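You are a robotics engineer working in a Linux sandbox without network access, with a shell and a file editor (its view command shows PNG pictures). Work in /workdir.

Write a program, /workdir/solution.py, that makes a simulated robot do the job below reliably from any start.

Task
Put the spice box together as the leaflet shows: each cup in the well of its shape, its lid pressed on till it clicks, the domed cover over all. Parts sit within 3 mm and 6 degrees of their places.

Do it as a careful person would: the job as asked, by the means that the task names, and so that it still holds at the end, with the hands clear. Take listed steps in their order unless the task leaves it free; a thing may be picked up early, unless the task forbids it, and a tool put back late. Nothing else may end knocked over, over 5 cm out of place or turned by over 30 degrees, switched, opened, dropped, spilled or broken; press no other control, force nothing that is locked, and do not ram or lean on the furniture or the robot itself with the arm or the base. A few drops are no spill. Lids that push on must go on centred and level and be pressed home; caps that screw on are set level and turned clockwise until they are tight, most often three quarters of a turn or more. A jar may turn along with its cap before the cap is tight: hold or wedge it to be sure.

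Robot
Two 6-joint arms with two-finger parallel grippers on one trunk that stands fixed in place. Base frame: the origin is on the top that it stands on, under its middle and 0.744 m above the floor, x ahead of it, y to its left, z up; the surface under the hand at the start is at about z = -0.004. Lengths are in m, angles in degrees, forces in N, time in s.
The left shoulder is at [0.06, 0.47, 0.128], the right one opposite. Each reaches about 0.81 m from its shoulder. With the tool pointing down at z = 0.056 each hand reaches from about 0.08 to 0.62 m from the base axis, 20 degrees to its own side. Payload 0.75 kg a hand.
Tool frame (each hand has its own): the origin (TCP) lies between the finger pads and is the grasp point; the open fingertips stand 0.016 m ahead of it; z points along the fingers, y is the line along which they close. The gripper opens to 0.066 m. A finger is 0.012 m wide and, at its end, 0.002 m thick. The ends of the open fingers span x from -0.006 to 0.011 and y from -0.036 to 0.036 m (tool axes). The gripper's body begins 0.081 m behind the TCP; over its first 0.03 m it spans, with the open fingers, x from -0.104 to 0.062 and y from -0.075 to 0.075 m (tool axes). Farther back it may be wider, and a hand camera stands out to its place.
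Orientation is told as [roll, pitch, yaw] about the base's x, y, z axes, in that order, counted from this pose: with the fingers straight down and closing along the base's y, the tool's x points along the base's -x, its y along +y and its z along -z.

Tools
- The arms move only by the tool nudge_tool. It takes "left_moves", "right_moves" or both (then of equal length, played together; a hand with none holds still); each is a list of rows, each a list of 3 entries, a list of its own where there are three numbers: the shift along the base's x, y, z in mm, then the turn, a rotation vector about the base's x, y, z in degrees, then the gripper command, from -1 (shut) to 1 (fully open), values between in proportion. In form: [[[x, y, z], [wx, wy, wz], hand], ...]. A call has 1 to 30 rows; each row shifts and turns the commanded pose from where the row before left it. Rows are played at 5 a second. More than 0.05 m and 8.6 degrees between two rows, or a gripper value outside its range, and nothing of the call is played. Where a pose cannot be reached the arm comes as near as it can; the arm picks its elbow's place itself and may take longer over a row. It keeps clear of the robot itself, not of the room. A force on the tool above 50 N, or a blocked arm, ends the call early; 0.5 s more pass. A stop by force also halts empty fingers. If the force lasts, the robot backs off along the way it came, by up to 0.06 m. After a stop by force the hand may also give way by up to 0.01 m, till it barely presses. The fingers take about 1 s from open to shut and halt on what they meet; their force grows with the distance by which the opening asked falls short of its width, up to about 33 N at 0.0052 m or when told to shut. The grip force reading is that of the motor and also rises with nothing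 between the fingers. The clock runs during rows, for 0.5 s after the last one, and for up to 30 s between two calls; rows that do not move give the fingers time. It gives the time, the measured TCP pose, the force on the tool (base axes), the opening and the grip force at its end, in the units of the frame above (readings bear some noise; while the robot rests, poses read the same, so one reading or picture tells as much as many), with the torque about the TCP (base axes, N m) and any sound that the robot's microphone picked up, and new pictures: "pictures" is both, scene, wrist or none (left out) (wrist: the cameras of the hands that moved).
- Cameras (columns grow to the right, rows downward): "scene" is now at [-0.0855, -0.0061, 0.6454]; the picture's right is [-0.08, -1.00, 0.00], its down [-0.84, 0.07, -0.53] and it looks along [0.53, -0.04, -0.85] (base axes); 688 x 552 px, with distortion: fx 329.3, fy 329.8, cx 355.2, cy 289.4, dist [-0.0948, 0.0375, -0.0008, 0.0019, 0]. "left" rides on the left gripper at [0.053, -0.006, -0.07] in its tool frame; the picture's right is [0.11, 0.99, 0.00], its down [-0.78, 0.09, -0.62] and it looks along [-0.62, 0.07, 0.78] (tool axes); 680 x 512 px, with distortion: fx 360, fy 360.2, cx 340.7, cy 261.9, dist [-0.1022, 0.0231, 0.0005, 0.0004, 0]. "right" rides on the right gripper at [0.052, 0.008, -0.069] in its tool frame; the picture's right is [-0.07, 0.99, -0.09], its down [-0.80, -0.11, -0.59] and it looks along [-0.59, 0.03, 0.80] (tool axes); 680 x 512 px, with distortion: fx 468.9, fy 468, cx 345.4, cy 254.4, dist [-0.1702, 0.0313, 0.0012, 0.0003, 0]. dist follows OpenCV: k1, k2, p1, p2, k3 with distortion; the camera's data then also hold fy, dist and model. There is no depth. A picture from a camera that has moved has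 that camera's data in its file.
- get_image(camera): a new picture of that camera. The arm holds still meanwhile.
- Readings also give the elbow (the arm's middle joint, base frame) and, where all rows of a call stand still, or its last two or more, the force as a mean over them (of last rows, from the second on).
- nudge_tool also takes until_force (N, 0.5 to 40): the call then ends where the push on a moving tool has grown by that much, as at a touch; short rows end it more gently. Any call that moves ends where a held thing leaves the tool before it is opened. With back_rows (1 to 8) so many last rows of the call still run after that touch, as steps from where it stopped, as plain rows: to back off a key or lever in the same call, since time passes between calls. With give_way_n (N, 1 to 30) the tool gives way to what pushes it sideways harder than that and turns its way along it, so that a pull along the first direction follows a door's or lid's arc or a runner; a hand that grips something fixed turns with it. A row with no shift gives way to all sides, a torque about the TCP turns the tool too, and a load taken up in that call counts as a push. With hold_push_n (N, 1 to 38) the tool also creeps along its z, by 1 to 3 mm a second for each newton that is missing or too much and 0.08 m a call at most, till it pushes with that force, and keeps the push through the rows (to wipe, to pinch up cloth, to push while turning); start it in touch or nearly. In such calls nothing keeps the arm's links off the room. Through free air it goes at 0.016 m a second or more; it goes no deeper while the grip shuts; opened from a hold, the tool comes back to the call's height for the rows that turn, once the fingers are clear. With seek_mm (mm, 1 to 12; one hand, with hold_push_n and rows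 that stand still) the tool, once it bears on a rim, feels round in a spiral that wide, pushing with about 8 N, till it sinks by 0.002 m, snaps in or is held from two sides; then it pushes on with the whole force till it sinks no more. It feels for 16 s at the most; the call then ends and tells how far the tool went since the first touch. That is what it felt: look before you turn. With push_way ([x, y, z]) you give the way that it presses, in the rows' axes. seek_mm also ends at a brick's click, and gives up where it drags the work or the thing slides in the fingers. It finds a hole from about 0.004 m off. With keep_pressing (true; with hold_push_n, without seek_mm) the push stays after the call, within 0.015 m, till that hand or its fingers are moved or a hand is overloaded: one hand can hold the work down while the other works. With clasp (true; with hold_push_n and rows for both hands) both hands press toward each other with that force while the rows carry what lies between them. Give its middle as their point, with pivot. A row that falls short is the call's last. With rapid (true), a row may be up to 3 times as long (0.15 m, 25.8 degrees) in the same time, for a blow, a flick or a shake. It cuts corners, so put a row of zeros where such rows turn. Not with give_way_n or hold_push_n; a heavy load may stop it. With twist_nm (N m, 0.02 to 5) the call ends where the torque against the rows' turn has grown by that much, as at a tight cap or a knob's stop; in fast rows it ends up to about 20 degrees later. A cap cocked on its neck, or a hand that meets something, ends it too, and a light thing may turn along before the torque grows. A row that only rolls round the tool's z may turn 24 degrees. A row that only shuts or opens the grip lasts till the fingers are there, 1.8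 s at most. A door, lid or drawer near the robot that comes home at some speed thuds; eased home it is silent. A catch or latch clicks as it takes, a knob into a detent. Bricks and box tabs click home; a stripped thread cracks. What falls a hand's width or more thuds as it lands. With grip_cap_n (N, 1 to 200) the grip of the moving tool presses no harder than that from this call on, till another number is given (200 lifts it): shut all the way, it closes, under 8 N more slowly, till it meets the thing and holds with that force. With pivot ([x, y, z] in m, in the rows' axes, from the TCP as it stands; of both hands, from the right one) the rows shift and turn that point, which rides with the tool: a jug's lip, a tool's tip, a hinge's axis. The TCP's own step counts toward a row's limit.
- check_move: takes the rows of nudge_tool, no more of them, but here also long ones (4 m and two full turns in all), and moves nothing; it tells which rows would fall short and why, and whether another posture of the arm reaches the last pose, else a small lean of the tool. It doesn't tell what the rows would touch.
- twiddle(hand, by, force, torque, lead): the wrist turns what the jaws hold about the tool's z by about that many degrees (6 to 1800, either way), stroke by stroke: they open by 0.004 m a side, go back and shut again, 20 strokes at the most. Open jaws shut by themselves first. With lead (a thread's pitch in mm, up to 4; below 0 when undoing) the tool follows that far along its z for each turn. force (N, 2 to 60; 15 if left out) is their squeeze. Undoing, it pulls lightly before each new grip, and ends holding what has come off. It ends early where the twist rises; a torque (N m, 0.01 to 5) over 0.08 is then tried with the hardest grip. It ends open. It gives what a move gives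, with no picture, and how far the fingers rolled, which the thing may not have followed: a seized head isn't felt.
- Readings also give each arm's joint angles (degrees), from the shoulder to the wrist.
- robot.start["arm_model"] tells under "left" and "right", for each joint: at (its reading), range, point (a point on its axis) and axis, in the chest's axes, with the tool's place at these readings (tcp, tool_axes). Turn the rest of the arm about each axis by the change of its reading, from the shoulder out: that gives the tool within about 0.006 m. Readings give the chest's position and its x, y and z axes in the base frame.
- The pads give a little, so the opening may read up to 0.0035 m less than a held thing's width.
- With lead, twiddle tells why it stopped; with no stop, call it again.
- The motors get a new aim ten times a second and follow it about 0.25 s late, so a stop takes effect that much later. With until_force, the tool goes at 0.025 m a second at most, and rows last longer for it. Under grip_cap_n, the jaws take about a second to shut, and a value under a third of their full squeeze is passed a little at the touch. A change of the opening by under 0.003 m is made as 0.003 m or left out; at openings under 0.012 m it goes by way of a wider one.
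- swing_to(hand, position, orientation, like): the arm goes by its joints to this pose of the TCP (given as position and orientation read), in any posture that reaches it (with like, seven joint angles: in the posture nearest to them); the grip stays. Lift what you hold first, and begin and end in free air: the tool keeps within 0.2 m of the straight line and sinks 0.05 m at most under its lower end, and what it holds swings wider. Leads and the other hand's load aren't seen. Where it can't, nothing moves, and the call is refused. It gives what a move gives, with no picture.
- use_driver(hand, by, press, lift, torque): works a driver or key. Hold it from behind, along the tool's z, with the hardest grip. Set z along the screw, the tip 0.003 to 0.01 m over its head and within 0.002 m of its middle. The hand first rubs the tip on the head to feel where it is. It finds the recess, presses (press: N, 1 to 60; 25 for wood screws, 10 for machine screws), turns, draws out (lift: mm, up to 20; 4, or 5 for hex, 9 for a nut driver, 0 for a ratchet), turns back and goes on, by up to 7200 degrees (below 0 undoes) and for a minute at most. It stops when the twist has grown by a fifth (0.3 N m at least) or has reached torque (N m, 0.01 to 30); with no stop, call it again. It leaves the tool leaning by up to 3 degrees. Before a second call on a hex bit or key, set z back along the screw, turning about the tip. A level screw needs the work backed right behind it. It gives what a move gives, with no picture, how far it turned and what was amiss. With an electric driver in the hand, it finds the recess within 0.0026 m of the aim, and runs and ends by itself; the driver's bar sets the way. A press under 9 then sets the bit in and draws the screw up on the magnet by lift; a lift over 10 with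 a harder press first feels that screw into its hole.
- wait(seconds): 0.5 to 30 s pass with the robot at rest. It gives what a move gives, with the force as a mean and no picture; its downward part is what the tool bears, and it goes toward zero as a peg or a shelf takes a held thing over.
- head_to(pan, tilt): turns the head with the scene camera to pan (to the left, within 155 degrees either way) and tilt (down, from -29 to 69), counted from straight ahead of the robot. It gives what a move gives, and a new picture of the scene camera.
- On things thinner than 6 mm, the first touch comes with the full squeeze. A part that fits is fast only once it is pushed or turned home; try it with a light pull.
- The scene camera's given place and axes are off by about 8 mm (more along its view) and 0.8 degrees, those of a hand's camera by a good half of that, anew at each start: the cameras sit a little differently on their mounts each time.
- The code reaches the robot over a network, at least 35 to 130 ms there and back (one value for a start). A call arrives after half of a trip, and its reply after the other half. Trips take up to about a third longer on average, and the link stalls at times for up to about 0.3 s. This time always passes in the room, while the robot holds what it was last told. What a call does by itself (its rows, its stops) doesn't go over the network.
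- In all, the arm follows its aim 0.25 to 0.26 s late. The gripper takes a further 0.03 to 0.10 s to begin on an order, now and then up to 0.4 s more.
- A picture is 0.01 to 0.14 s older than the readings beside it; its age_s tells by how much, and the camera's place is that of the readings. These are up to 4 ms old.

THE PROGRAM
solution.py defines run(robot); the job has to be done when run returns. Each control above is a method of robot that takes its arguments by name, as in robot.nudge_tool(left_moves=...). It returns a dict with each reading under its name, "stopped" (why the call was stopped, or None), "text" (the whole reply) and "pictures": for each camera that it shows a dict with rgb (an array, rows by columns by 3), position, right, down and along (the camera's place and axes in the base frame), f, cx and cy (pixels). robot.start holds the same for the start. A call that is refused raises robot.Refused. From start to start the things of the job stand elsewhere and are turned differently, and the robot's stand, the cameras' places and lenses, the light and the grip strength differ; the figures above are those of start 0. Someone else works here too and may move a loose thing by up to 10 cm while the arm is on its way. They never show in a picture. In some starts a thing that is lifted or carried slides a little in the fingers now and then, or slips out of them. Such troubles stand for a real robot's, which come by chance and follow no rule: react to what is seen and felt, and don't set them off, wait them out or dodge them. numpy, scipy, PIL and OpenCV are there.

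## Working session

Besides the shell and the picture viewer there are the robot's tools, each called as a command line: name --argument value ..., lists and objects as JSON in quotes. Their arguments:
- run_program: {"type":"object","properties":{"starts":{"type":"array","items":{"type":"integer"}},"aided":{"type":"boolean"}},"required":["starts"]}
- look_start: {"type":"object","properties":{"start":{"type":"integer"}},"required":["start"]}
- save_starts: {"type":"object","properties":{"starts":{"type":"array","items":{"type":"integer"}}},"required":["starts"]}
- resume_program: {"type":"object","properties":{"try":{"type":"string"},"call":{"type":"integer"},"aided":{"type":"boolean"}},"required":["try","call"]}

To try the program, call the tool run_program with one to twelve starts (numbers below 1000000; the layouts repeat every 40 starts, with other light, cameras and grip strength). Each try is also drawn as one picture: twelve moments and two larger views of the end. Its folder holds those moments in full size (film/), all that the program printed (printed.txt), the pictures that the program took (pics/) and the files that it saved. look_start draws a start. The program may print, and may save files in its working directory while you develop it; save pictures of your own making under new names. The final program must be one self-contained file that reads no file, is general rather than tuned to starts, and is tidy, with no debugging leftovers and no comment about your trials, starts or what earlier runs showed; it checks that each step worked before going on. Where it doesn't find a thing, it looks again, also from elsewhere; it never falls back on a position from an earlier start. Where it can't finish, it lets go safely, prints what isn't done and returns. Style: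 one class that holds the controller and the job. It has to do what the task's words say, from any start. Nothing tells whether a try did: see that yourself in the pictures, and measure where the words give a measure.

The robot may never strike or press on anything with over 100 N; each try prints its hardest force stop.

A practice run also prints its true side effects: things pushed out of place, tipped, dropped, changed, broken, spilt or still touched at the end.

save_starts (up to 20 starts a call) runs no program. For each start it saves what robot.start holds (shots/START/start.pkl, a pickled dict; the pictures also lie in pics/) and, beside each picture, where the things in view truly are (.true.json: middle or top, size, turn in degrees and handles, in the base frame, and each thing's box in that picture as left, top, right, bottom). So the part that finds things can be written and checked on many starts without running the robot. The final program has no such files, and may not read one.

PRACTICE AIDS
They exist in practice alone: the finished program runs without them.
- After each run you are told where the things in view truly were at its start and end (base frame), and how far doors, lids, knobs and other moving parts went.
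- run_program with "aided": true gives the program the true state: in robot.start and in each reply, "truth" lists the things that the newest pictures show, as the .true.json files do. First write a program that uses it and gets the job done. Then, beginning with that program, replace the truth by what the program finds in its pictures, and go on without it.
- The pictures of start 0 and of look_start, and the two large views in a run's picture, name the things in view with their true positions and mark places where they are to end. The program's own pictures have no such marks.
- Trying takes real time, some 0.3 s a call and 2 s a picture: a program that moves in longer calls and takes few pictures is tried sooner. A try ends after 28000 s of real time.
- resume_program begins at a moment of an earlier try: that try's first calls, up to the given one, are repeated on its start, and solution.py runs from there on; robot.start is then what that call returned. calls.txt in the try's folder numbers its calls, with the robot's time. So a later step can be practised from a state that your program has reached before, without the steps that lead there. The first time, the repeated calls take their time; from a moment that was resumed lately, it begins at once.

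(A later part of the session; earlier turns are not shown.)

View /tmp/m.png

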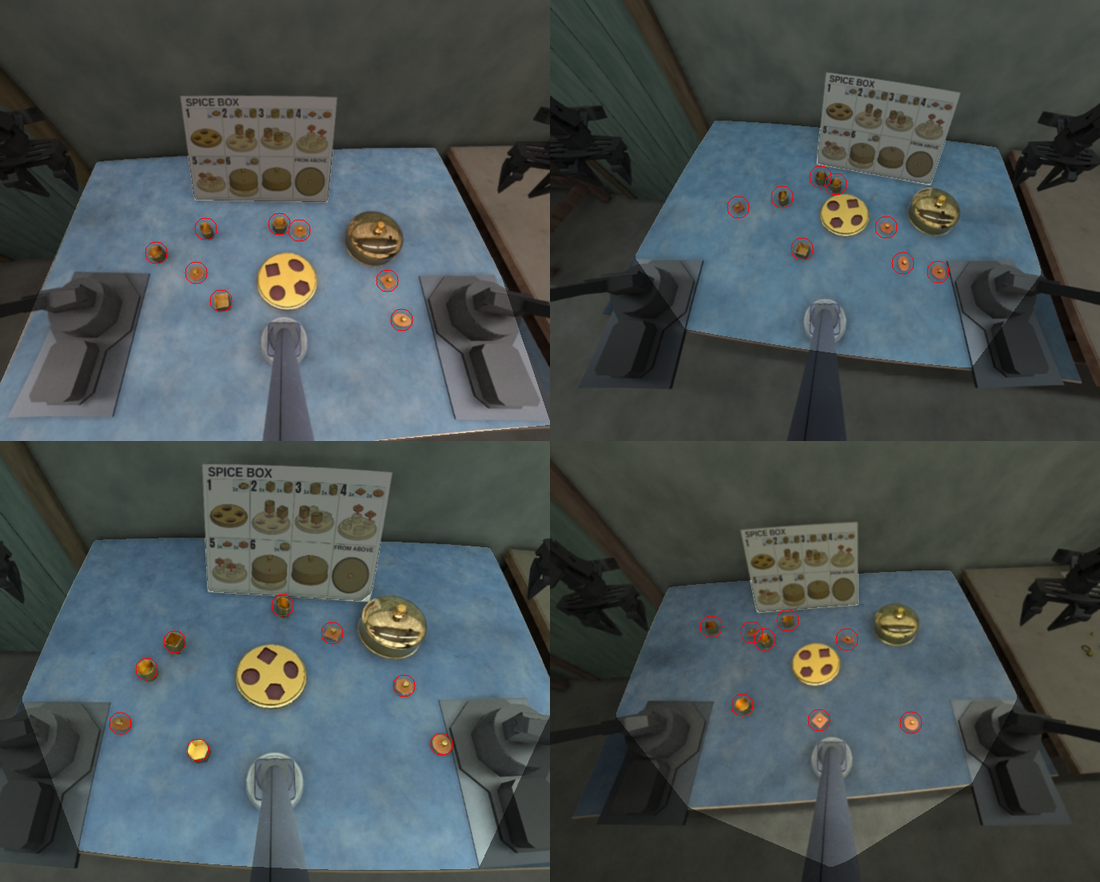

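View /tmp/m2.png

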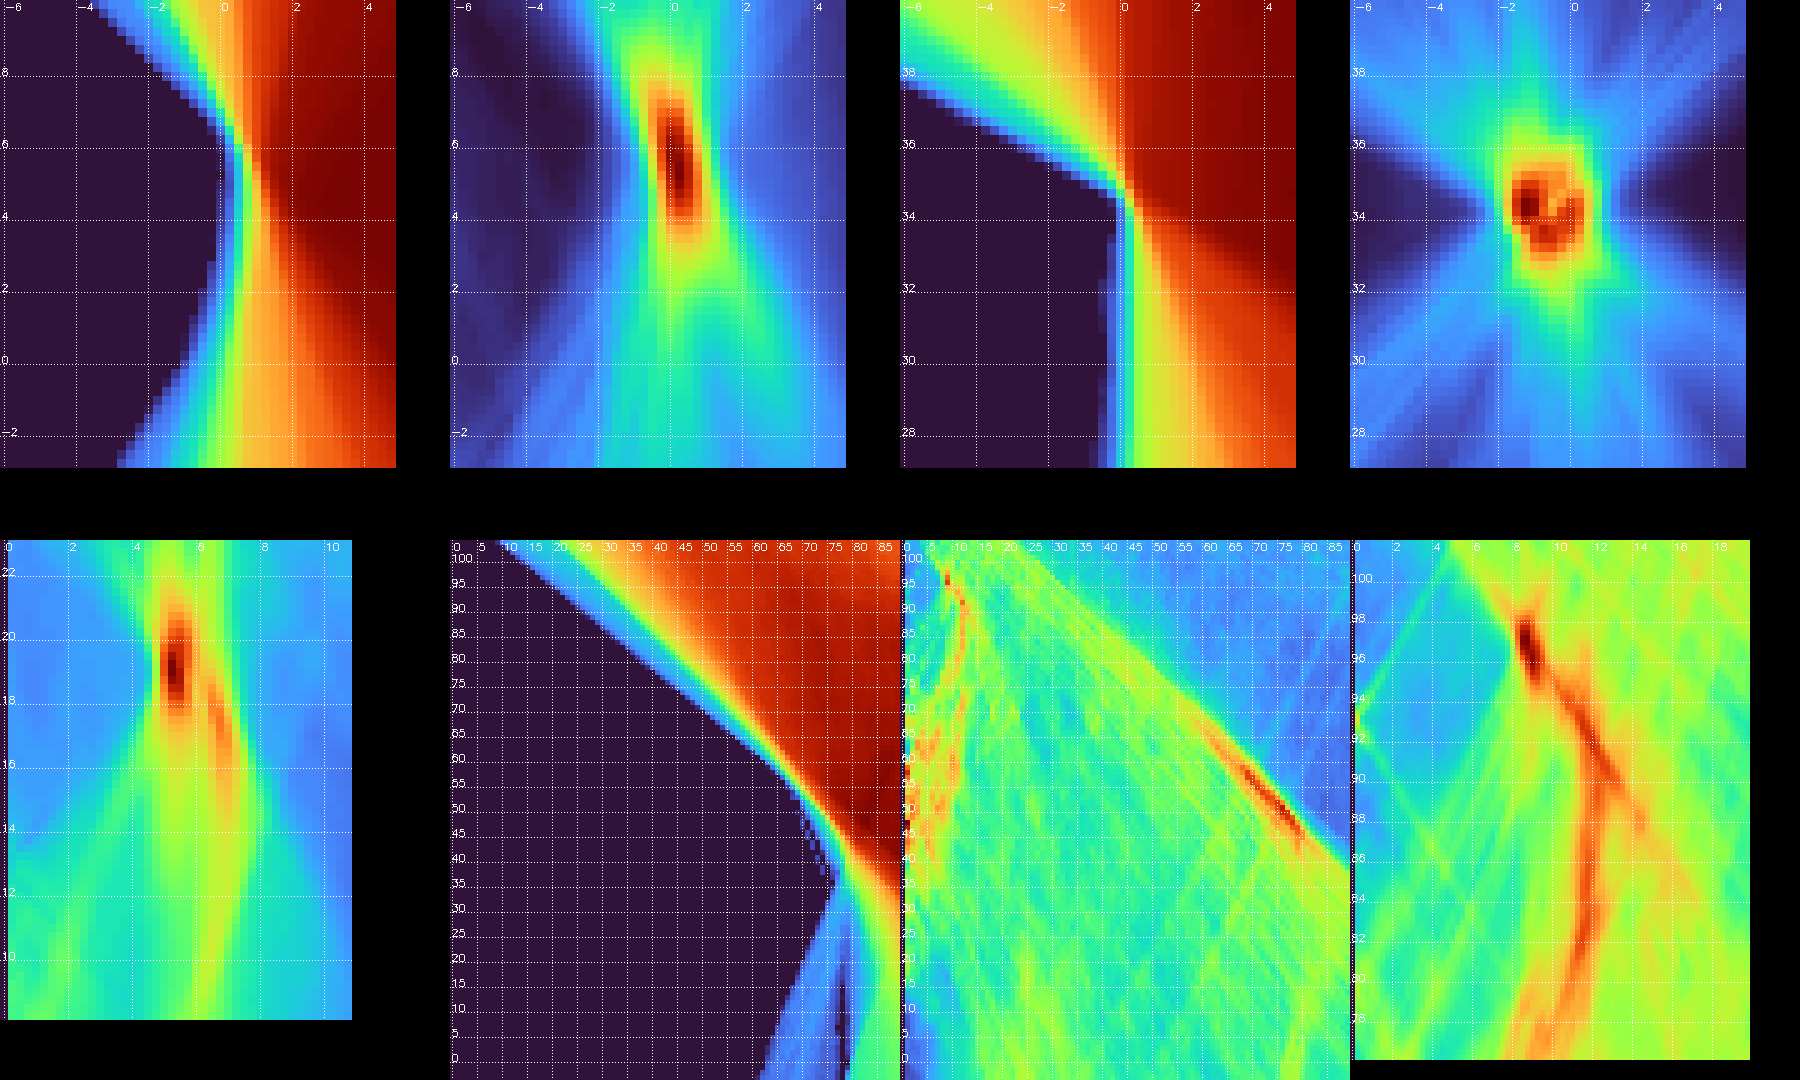

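```bash
cd /workdir && ls && wc -l src/*.py dev/* && cat src/1_head.py
```

```text
__pycache__
dev
pics
runs
shots
solution.py
src
start0
    229 src/1_head.py
     47 src/2_init.py
     94 src/3_move.py
    113 src/4_plan.py
    172 src/5_see.py
    126 src/6_find.py
     21 src/7_job.py
     14 dev/a10.py
     20 dev/a2.py
     29 dev/a3.py
     41 dev/a4.py
     16 dev/a5.py
     21 dev/a6.py
     19 dev/a7.py
     24 dev/a8.py
     14 dev/a9.py
     64 dev/b0.py
     19 dev/c1.py
     24 dev/c2.py
     34 dev/c3.py
     10 dev/c4.py
     20 dev/c5.py
   3427 dev/cal.pkl
      6 dev/cal2.pkl
     12 dev/e1.py
   6775 dev/fits.pkl
     11 dev/g1.py
      8 dev/mk.sh
     14 dev/mont.py
     87 dev/off.py
     12 dev/s1.py
     16 dev/s2.py
      0 dev/trace.txt
      6 dev/truth.py
     35 dev/v0.py
     55 dev/wrap.py
     42 dev/x1.py
     22 dev/x2.py
     48 dev/x3.py
     28 dev/x4.py
     24 dev/x5.py
    125 dev/xlib.py
  11924 total
"""Put the spice box together: cups into their wells, lids pressed on, the cover over all.

Lengths are in mm and angles in degrees. A pose is a 4x4 matrix, in the robot's base frame
unless said otherwise. A part's own frame has its origin under its middle and z up.
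"""
import itertools
import math
from types import SimpleNamespace

import cv2
import numpy as np
from numpy.linalg import inv, norm
from scipy.optimize import least_squares
from scipy.spatial import ConvexHull

# The arms: base yaw, shoulder, elbow, forearm roll, wrist pitch, wrist roll.
SHOULDERS = {"left": np.array([60., 470., 128.]), "right": np.array([60., -470., 128.])}
UPPER_ARM, FOREARM, HAND = 305.94, 300., 199.7
JOINT_MIN = np.array([-150., -70., 18., -110., 15., -168.])
JOINT_MAX = np.array([150., 78., 160., 110., 121., 168.])
FRICTION = np.array([.28, .7, .42, .1, .12, .3])  # how far a joint trails its command
SOFTNESS = np.array([.6, .185, .215, 1.2, .9, 2.])  # how far it gives way per N m
PARKED = np.array([0., -25., 120., 0., 85., 0.])
DOWN = np.diag([-1., 1., -1., 1.])  # the tool with its fingers straight down
PINCH = np.array([4., 0., 9.])  # where the fingers hold a part, in the tool's frame
OPEN = 66.
HAND_BALLS = np.array(  # x, y, z, radius: the gripper's body, its camera and the wrist
    [(x, y, -97, 16) for x in (-90, -55, -20, 15, 50) for y in (-62, -31, 0, 31, 62)]
    + [(66, -14, -76, 22), (66, 14, -76, 22), (-95, 0, -135, 34), (0, 0, -140, 45),
       (0, 0, -200, 45)], float)

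# The parts at their usual size. A shape: half length, half width, corners, turn that repeats it.
SHAPES = {"square": (17.2, 17.2, 4, 90), "round": (20.05, 20.05, 0, 15),
          "oval": (22.5, 15.75, 0, 180), "hexagonal": (18.6, 18.6, 6, 60)}
WELLS = {"square": (1, 1, 0), "round": (-1, 1, 0), "oval": (1, -1, 45), "hexagonal": (-1, -1, 0)}
WELL_PITCH, WELL_PLAY, WELL_FLOOR = 32.3, .9, 4.
HEIGHTS = {"base": 16., "cup": 34.3, "lid": 19.9, "cover": 97.}
GRIP_HEIGHTS = {"cup": 25., "lid": 15.5, "cover": 83.}
WALL, PLUG, PLATE = 1.2, 4., 6.
BASE_PROFILE = [(79.5, 0.), (80.3, 2.), (80.3, 6.), (79.5, 7.5)]
PLATE_PROFILE = [(74., 7.), (74., 16.)]
DOME_PROFILE = [(78.5, 0.), (78.5, 48.), (70., 56.), (50., 64.), (25., 69.)]
COVER_KNOB = [(9., 76.), (11.3, 84.), (11.3, 91.), (8.5, 97.)]
LID_KNOB = [(5., 9.), (6.3, 12.), (6.3, 17.), (4.8, 19.9)]


class Trouble(Exception):
    """A step did not work out and has to be looked at again."""


def pose(shift=(0, 0, 0), turn=(0, 0, 0)):
    result = np.eye(4)
    result[:3, :3] = cv2.Rodrigues(np.radians(np.array(turn, float)))[0]
    result[:3, 3] = shift
    return result


def turn_of(frame):
    return np.degrees(cv2.Rodrigues(frame[:3, :3].copy())[0].ravel())


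def yaw_of(frame):
    return math.degrees(math.atan2(frame[1, 0], frame[0, 0]))


def tilt_of(frame):
    return math.degrees(math.acos(np.clip(frame[2, 2], -1, 1)))


def apply(frame, points):
    return points @ frame[:3, :3].T + frame[:3, 3]


def raised(frame, height):
    return pose((0, 0, height)) @ frame


def between(start, end, share):
    result = pose(turn=turn_of(end @ inv(start)) * share) @ start
    result[:3, 3] = start[:3, 3] + (end[:3, 3] - start[:3, 3]) * share
    return result


def unit(vectors):
    return vectors / np.maximum(norm(vectors, axis=-1, keepdims=True), 1e-9)


def link_frames(shoulder, joints):
    """The frames at the six joints and, last, the tool's."""
    frames = [pose(shoulder, (0, 0, joints[0]))]
    for length, axis, angle in zip((0, UPPER_ARM, FOREARM, 0, 0), (1, 1, 2, 1, 2), joints[1:]):
        frames.append(frames[-1] @ pose((0, 0, length), np.eye(3)[axis] * angle))
    return frames + [frames[-1] @ pose((0, 0, HAND))]


def forward(shoulder, joints):
    return link_frames(shoulder, joints)[-1]


def inverse(shoulder, tool):
    """Joint angles for a tool pose; out of reach, the elbow comes out straight."""
    x, y, z = tool[:3, 3] - HAND * tool[:3, 2] - shoulder
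    cosine = (x * x + y * y + z * z - UPPER_ARM ** 2 - FOREARM ** 2) / (2 * UPPER_ARM * FOREARM)
    elbow = math.acos(max(-1., min(1., cosine)))
    lean = math.atan2(FOREARM * math.sin(elbow), UPPER_ARM + FOREARM * math.cos(elbow))
    arm = np.degrees([math.atan2(y, x), math.atan2(math.hypot(x, y), z) - lean, elbow])
    wrist = (pose(turn=(0, 0, arm[0])) @ pose(turn=(0, arm[1] + arm[2], 0))).T @ tool
    rolls = np.degrees([math.atan2(wrist[1, 2], wrist[0, 2]), math.atan2(wrist[2, 1], -wrist[2, 0])])
    return np.array([*arm, rolls[0], tilt_of(wrist), rolls[1]])


def sag(joints):
    """What has to be added to the joints' command to bear the arm's own weight."""
    upper, fore, roll, pitch = np.radians([joints[1], joints[1] + joints[2], joints[3], joints[4]])
    sin, cos = math.sin, math.cos
    out = sin(fore) * cos(pitch) + cos(fore) * sin(pitch) * cos(roll)
    return np.array([0, -.78 * sin(upper) - .5 * sin(fore) - .08 * out, -.6 * sin(fore) - .1 * out,
                     .69 * sin(fore) * sin(pitch) * sin(roll),
                     -.43 * (cos(fore) * sin(pitch) + sin(fore) * cos(pitch) * cos(roll)), 0])


def tool_at(place, yaw, lean, point=PINCH):
    """The tool pose that brings a point of the tool to a place; lean > 0 lowers the camera."""
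    return pose(place, (0, 0, yaw)) @ pose(turn=(0, -lean, 0)) @ DOWN @ pose(-point)


def ring(radius, height, width=None, corners=0):
    """Points round a circle, an ellipse, or a regular polygon with a flat toward y."""
    angle = np.arange(48) * np.pi / 24
    reach = 1.
    if corners:
        half = np.pi / corners
        reach = 1 / np.cos((angle - np.pi / 2 + half) % (2 * half) - half)
    return np.c_[radius * reach * np.cos(angle), (width or radius) * reach * np.sin(angle),
                 np.full(48, height)]


def outline(shape, height, grow=0.):
    length, width, corners, _ = SHAPES[shape]
    return ring(length + grow, height, width + grow, corners)


def solid(*point_sets):
    """The convex body round some points: its corners and the planes of its faces."""
    hull = ConvexHull(np.vstack(point_sets))
    return SimpleNamespace(points=hull.points[hull.vertices],
                           planes=np.unique(hull.equations.round(4), axis=0))


def turned(profile):
    return solid(*(ring(*step) for step in profile))


def well_pose(shape, scale=1.):
    x, y, yaw = WELLS[shape]
    return pose(np.array([x * WELL_PITCH, y * WELL_PITCH, WELL_FLOOR]) * scale, (0, 0, yaw))


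def make_part(kind, shape=None):
    """A part's model: convex solids, and loops of edges with a flag for 'darker inside'."""
    top = HEIGHTS[kind]
    if kind == "base":
        solids = [turned(BASE_PROFILE), turned(PLATE_PROFILE)]
        loops = [(apply(well_pose(well), outline(well, top - WELL_FLOOR, WELL_PLAY)), True)
                 for well in WELLS]
    elif kind == "cup":
        solids = [solid(outline(shape, 0), outline(shape, top))]
        loops = [(outline(shape, top), False), (outline(shape, top, -WALL), True)]
    elif kind == "lid":
        solids = [solid(outline(shape, PLUG), outline(shape, PLATE)), turned(LID_KNOB)]
        loops = [(ring(*LID_KNOB[-1])[::2], False)]
    else:
        solids = [turned(DOME_PROFILE), turned(COVER_KNOB)]
        loops = [(ring(*COVER_KNOB[-1]), False)]
    return SimpleNamespace(name=f"{shape} {kind}" if shape else kind, kind=kind, shape=shape,
                           solids=solids, loops=loops, pose=None, seated=False)


FINGER = solid([(x, y, 16) for x in (-1, 9.5) for y in (0, 2.5)],
               [(x, y, -42) for x in (-16, 20) for y in (0, 26)],
               [(x, y, -62) for x in (-22, 24) for y in (0, 36)])


def to_pixels(view, points):
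    local = apply(inv(view.pose), points)
    depth = np.maximum(local[..., 2], 1.)
    x, y = local[..., 0] / depth, local[..., 1] / depth
    square = np.minimum(x * x + y * y, 3.)
    k1, k2, p1, p2, k3 = view.distortion
    radial = 1 + square * (k1 + square * (k2 + square * k3))
    bent = [x * radial + 2 * p1 * x * y + p2 * (square + 2 * x * x),
            y * radial + 2 * p2 * x * y + p1 * (square + 2 * y * y)]
    return np.stack(bent, -1) * view.focal + view.centre


def to_plane(view, pixels, offset, normal=(0, 0, 1)):
    """Where the rays through some pixels meet the plane normal . x = offset."""
    bent = ((np.asarray(pixels, float) - view.centre) / view.focal).reshape(-1, 1, 2)
    flat = cv2.undistortPoints(bent, np.eye(3), view.distortion)[:, 0]
    rays = np.c_[flat, np.ones(len(flat))] @ view.pose[:3, :3].T
    eye = view.pose[:3, 3]
    return eye + rays * ((offset - eye @ normal) / (rays @ normal))[:, None]


def sample(image, pixels):
    return cv2.remap(image, pixels.astype(np.float32), None, cv2.INTER_LINEAR)


def hidden(points, eye, planes, grow):
    """Which points a convex solid, grown a little, hides from the eye (all in its frame)."""
    outside = points @ planes[:, :3].T + planes[:, 3] - grow
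    slope = (eye - points) @ planes[:, :3].T + 1e-9
    crossing = -outside / slope
    enter = np.where(slope < 0, crossing, 0).max(1)
    leave = np.where(slope > 0, crossing, 1).min(1)
    return np.maximum(enter, 0) < np.minimum(leave, 1)


def silhouette(points, pixels, spacing):
    """Evenly spaced points, with their tangents, on the outline of a convex solid."""
    corners = points[cv2.convexHull(pixels.astype(np.float32), returnPoints=False).ravel()]
    sides = np.roll(corners, -1, 0) - corners
    begins = np.r_[0, np.cumsum(norm(sides, axis=1))]
    along = np.arange(spacing / 2, begins[-1], spacing)
    index = np.searchsorted(begins, along) - 1
    tangents = unit(sides[index])
    return corners[index] + tangents * (along - begins[index])[:, None], tangents
```

```bash
cd /workdir && cat src/2_init.py src/3_move.py src/4_plan.py
```

```text
class SpiceBoxJob:
    """The controller and the job."""

    def __init__(self, robot):
        self.robot = robot
        self.reading = robot.start
        self.scale, self.table = 1., -4.
        self.head_error = np.eye(4)
        self.base, self.cover = make_part("base"), make_part("cover")
        self.cups = {shape: make_part("cup", shape) for shape in SHAPES}
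        self.lids = {shape: make_part("lid", shape) for shape in SHAPES}
        self.parts = [self.base, *self.cups.values(), *self.lids.values(), self.cover]
        self.leaflet, self.table_edges, self.strays = None, None, []
        self.arms = []
        for side, shoulder in SHOULDERS.items():
            arm = SimpleNamespace(side=side, shoulder=shoulder, offsets=np.zeros(6),
                                  mount_error=np.eye(4), grip=1., held=None, in_hand=None,
                                  bias=np.zeros(6))
            arm.command = self.joints(arm)
            camera = self.camera_pose(robot.start["pictures"][side])
            arm.mount = inv(self.read_pose(arm)) @ camera
            self.arms.append(arm)

    # ---- Readings

    def read_pose(self, arm):
        roll, pitch, yaw = self.reading[arm.side + "_orientation"]
        place = np.array(self.reading[arm.side + "_position"]) * 1000
        return pose(place, (0, 0, yaw)) @ pose(turn=(0, pitch, 0)) @ pose(turn=(roll, 0, 0)) @ DOWN

    def joints(self, arm):
        """The true joint angles: those read, corrected by the calibration."""
        return inverse(SHOULDERS[arm.side], self.read_pose(arm)) + arm.offsets

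    def tool(self, arm):
        return forward(arm.shoulder, self.joints(arm))

    def opening(self, arm):
        return self.reading[arm.side + "_grip_width"] * 1000

    @staticmethod
    def camera_pose(picture):
        left, _, right = np.linalg.svd(np.array([picture[k] for k in ("right", "down", "along")]).T)
        result = pose(np.array(picture["position"]) * 1000)
        result[:3, :3] = left @ right
        return result

    # ---- Moving

    def play(self, arm, commands):
        """Send a list of joint commands as rows of shifts and turns. Returns the sounds heard."""
        rows, last = [], forward(SHOULDERS[arm.side], arm.command)
        for command in commands:
            goal = forward(SHOULDERS[arm.side], command)
            shift, turn = goal[:3, 3] - last[:3, 3], turn_of(goal @ inv(last))
            count = 1 + int(max(norm(shift) / 48, norm(turn) / 8.3))
            rows += [[(shift / count).tolist(), (turn / count).tolist(), arm.grip]] * count
            last, arm.command = goal, command
        heard = ""
        for first in range(0, len(rows), 30):
            self.reading = self.robot.nudge_tool(**{arm.side + "_moves": rows[first:first + 30]})
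            heard += self.reading["text"]
            if self.reading["stopped"]:
                arm.command = self.joints(arm) - arm.offsets
                raise Trouble(self.reading["stopped"])
        return heard

    def follow(self, arm, path, pushes=None):
        """Go through true joint angles, leading the soft joints by their sag and friction.

        pushes: for each of them, the force in N with which the tool is to press down.
        """
        last = self.joints(arm)
        lead = np.clip(arm.command + arm.offsets - last - sag(last) - arm.bias, -FRICTION, FRICTION)
        commands = []
        for joints, push in zip(path, itertools.repeat(0.) if pushes is None else pushes):
            moving = abs(joints - last) > .06
            lead = np.where(moving, np.sign(joints - last) * FRICTION, lead)
            last = np.where(moving, joints, last)
            command = joints - arm.offsets + sag(joints) + arm.bias + lead
            if push:
                *frames, tool = link_frames(arm.shoulder, joints)
                levers = [np.cross(frame[:3, axis], apply(tool, PINCH) - frame[:3, 3])[2]
                          for frame, axis in zip(frames, (2, 1, 1, 2, 1, 2))]
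                command -= SOFTNESS * np.array(levers) / 1000 * push
            commands.append(command)
        return self.play(arm, commands + commands[-1:])

    def line(self, arm, start, goal, step):
        """Joint angles along a straight line of the tool."""
        length = max(norm(goal[:3, 3] - start[:3, 3]), 3 * norm(turn_of(goal @ inv(start))))
        shares = np.linspace(0, 1, 2 + int(length / step))[1:]
        return [inverse(arm.shoulder, between(start, goal, share)) for share in shares]

    def slide(self, arm, goal, step=8.):
        self.follow(arm, self.line(arm, self.tool(arm), goal, step))

    def settle(self, arm, goal, sideways=.7, upward=2., tries=8):
        """Go straight to a pose in free air and correct until the readings are close to it."""
        for _ in range(tries):
            self.slide(arm, goal, 5.)
            miss = apply(self.tool(arm), PINCH) - apply(goal, PINCH)
            if norm(miss[:2]) < sideways and abs(miss[2]) < upward:
                break
            arm.bias += .4 * np.clip(inverse(arm.shoulder, goal) - self.joints(arm), -.5, .5)

    def set_grip(self, arm, opening):
        arm.grip = float(np.clip((opening - 33) / 33, -1, 1))
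        self.play(arm, [arm.command] * 3)

    def travel(self, arm, goal):
        """Go to a tool pose round the things in the way, with the other arm parked."""
        for other in self.arms:
            if other is not arm:
                self.park(other)
        arm.bias = np.zeros(6)
        self.follow(arm, self.route(arm, goal))

    def park(self, arm):
        if abs(self.joints(arm) - PARKED).max() > 8:
            arm.bias = np.zeros(6)
            self.follow(arm, self.route(arm, forward(arm.shoulder, PARKED)))
            self.synchronise(arm)

    def synchronise(self, arm):
        """Make the robot's commanded pose equal to the one tracked here."""
        tool = forward(SHOULDERS[arm.side], arm.command)
        turn = tool @ DOWN
        angles = np.degrees([math.atan2(turn[2, 1], turn[2, 2]), -math.asin(turn[2, 0])])
        self.reading = self.robot.swing_to(
            hand=arm.side, position=(tool[:3, 3] / 1000).tolist(),
            orientation=[*angles.tolist(), yaw_of(turn)],
            like=list(self.reading[arm.side + "_joint angles"]))

    def fold_arms(self):
        """Draw both hands straight back toward their shoulders and out of the scene's view."""
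        for arm in sorted(self.arms, key=lambda arm: -self.joints(arm)[2]):
            start = self.joints(arm)
            self.follow(arm, self.sweep(arm, [start, np.r_[start[0], PARKED[1:5], start[5]], PARKED]))
            self.synchronise(arm)

    # ---- Planning

    def posts(self, skip=()):
        """What stands on the table, as upright cylinders: x, y, radius, top."""
        found = [(0, 0, 58, 45), (0, 0, 36, 900), (-40, 0, 36, 900)]
        found += [(*spot[:2], 30, self.table + 45) for spot in self.strays]
        held = [arm.held for arm in self.arms]
        for part in self.parts:
            if part.pose is None or any(part is other for other in (*skip, *held)):
                continue
            steps = {"base": [(81, 16)], "cup": [(23, 35)], "lid": [(23, 6), (7, 20)],
                     "cover": [(80, 56), (62, 70), (13, 97)]}[part.kind]
            found += [(*part.pose[:2, 3], radius * self.scale, part.pose[2, 3] + top * self.scale)
                      for radius, top in steps]
        return np.array(found, float)

    def room(self, balls, posts):
        """The least distance of some balls from the posts, the leaflet and the wall behind."""
        aside = norm(balls[:, None, :2] - posts[:, :2], axis=2) - posts[:, 2]
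        gaps = [np.maximum(aside, balls[:, 2:3] - posts[:, 3]).min(1)]
        gaps += [-(balls[:, :2] @ edge[:2] + edge[2]) for edge in self.table_edges if edge[0] > .8]
        if self.leaflet:
            x, y, z = apply(inv(self.leaflet.pose), balls[:, :3]).T
            gaps.append(np.maximum.reduce([-x, abs(y) - self.leaflet.half, z - 310]))
        return (np.min(gaps, 0) - balls[:, 3]).min()

    def clearance(self, arm, joints, posts, finger_posts, opening=OPEN):
        """The room round the arm's body and round its fingers; -100 where it cannot reach."""
        if (joints < JOINT_MIN).any() or (joints > JOINT_MAX).any():
            return -100., -100.
        frames = link_frames(arm.shoulder, joints)
        tool = frames[-1]
        forearm = np.linspace(frames[2][:3, 3], frames[3][:3, 3], 5)
        hand = np.c_[apply(tool, HAND_BALLS[:, :3]), HAND_BALLS[:, 3]]
        body = np.vstack([hand, np.c_[forearm, np.full(5, 40.)]])
        mount = np.array([[*arm.shoulder[:2], 85, 190], [-40, arm.shoulder[1], 110, 80]])
        fingers = np.array([(x, sign * (opening / 2 + radius), z, radius) for sign in (1, -1)
                            for x, z, radius in ((0, 14, 2), (8, 14, 2), (3, 0, 5), (3, -18, 10),
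                                                 (2, -45, 18))], float)
        fingers[:, :3] = apply(tool, fingers[:, :3])
        return (min(self.room(body, posts), self.room(hand, mount),
                    (body[:, 2] - body[:, 3]).min() - self.table),
                self.room(fingers, finger_posts))

    def effort(self, arm, tool, posts, finger_posts, opening=OPEN, finger_room=2.):
        """How awkward a tool pose is for an arm; infinite if it is out of reach or too tight."""
        joints = inverse(arm.shoulder, tool)
        body, fingers = self.clearance(arm, joints, posts, finger_posts, opening)
        limit = np.minimum(joints - JOINT_MIN, JOINT_MAX - joints)
        if body < 8 or fingers < finger_room or limit.min() < 3:
            return math.inf
        return (max(0, 35 - body) / 12) ** 2 + (max(0, finger_room + 6 - fingers) / 5) ** 2 + (
            (np.maximum(0, 20 - limit) / 12) ** 2).sum() + (joints[5] / 250) ** 2

    def sweep(self, arm, corners):
        """Joint angles, a row apart, through some postures, with a gentle start and stop."""
        dense = np.vstack([np.linspace(a, b, 8) for a, b in zip(corners, corners[1:])])
        tools = [forward(arm.shoulder, joints) for joints in dense]
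        rows = np.cumsum([0] + [max(norm(b[:3, 3] - a[:3, 3]) / 34, norm(turn_of(b @ inv(a))) / 7)
                                for a, b in zip(tools, tools[1:])])
        index = np.arange(int(rows[-1]) + 4)
        pace = np.cumsum(np.minimum(1, np.minimum(index + 1, index[::-1] + 1) / 4))
        return np.array([np.interp(pace / pace[-1] * rows[-1], rows, joint) for joint in dense.T]).T

    def route(self, arm, goal):
        """The shortest way with room, among ways that rise and draw in by various amounts."""
        posts = self.posts()

        def room(joints):
            least = min(self.clearance(arm, joints, posts, posts, self.opening(arm)))
            if arm.held:
                frame = forward(arm.shoulder, joints) @ arm.in_hand
                points = apply(frame, arm.held.solids[0].points * self.scale)
                least = min(least, self.room(np.c_[points, np.zeros(len(points))], posts),
                            points[:, 2].min() - self.table)
            return min(least, forward(arm.shoulder, joints)[2, 3] - 18 - self.table)

        def detour(tool, height, share):
            result = tool.copy()
            out = tool[:2, 3] - arm.shoulder[:2]
            result[:2, 3] = arm.shoulder[:2] + out + (unit(out) * 290 - out) * share
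            result[2, 3] = max(tool[2, 3], self.table + height)
            return np.clip(inverse(arm.shoulder, result), JOINT_MIN, JOINT_MAX)

        ends = self.tool(arm), goal
        first, last = (inverse(arm.shoulder, tool) for tool in ends)
        best, best_margin = None, -math.inf
        for height, share in ((0, 0), (100, 0), (100, .3), (150, 0), (150, .3), (150, .6), (200, 0),
                              (200, .3), (200, .6), (200, 1), (260, .5)):
            path = self.sweep(arm, [first, *(detour(tool, height, share) for tool in ends), last])
            rooms = np.array([room(joints) for joints in path])
            index = np.arange(len(path))
            wanted = np.minimum(22, np.minimum(room(first) + index, room(last) + index[::-1]) - 3)
            margin = (rooms - wanted).min()
            if margin > best_margin:
                best, best_margin = path, margin
            if margin >= 0:
                break
        if best_margin < -16:
            raise Trouble(f"no free way for the {arm.side} arm")
        return best

    def viewpoints(self, arm, point, distances, leans):
        """Tool poses from which an arm's camera sees a point clear of the fingers, easiest first."""
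        posts, found = self.posts(), []
        eye = (arm.mount @ arm.mount_error)[:3, 3]
        for yaw, lean, distance in itertools.product(range(0, 360, 20), leans, distances):
            tool = tool_at(point, yaw, lean, eye + distance * unit(np.array([-.45, 0, 1])))
            effort = self.effort(arm, tool, posts, posts, finger_room=22.)
            if effort < 4:
                found.append((effort + abs(lean - leans[0]) / 20 + distance / distances[0], tool))
        return sorted(found, key=lambda entry: entry[0])
```

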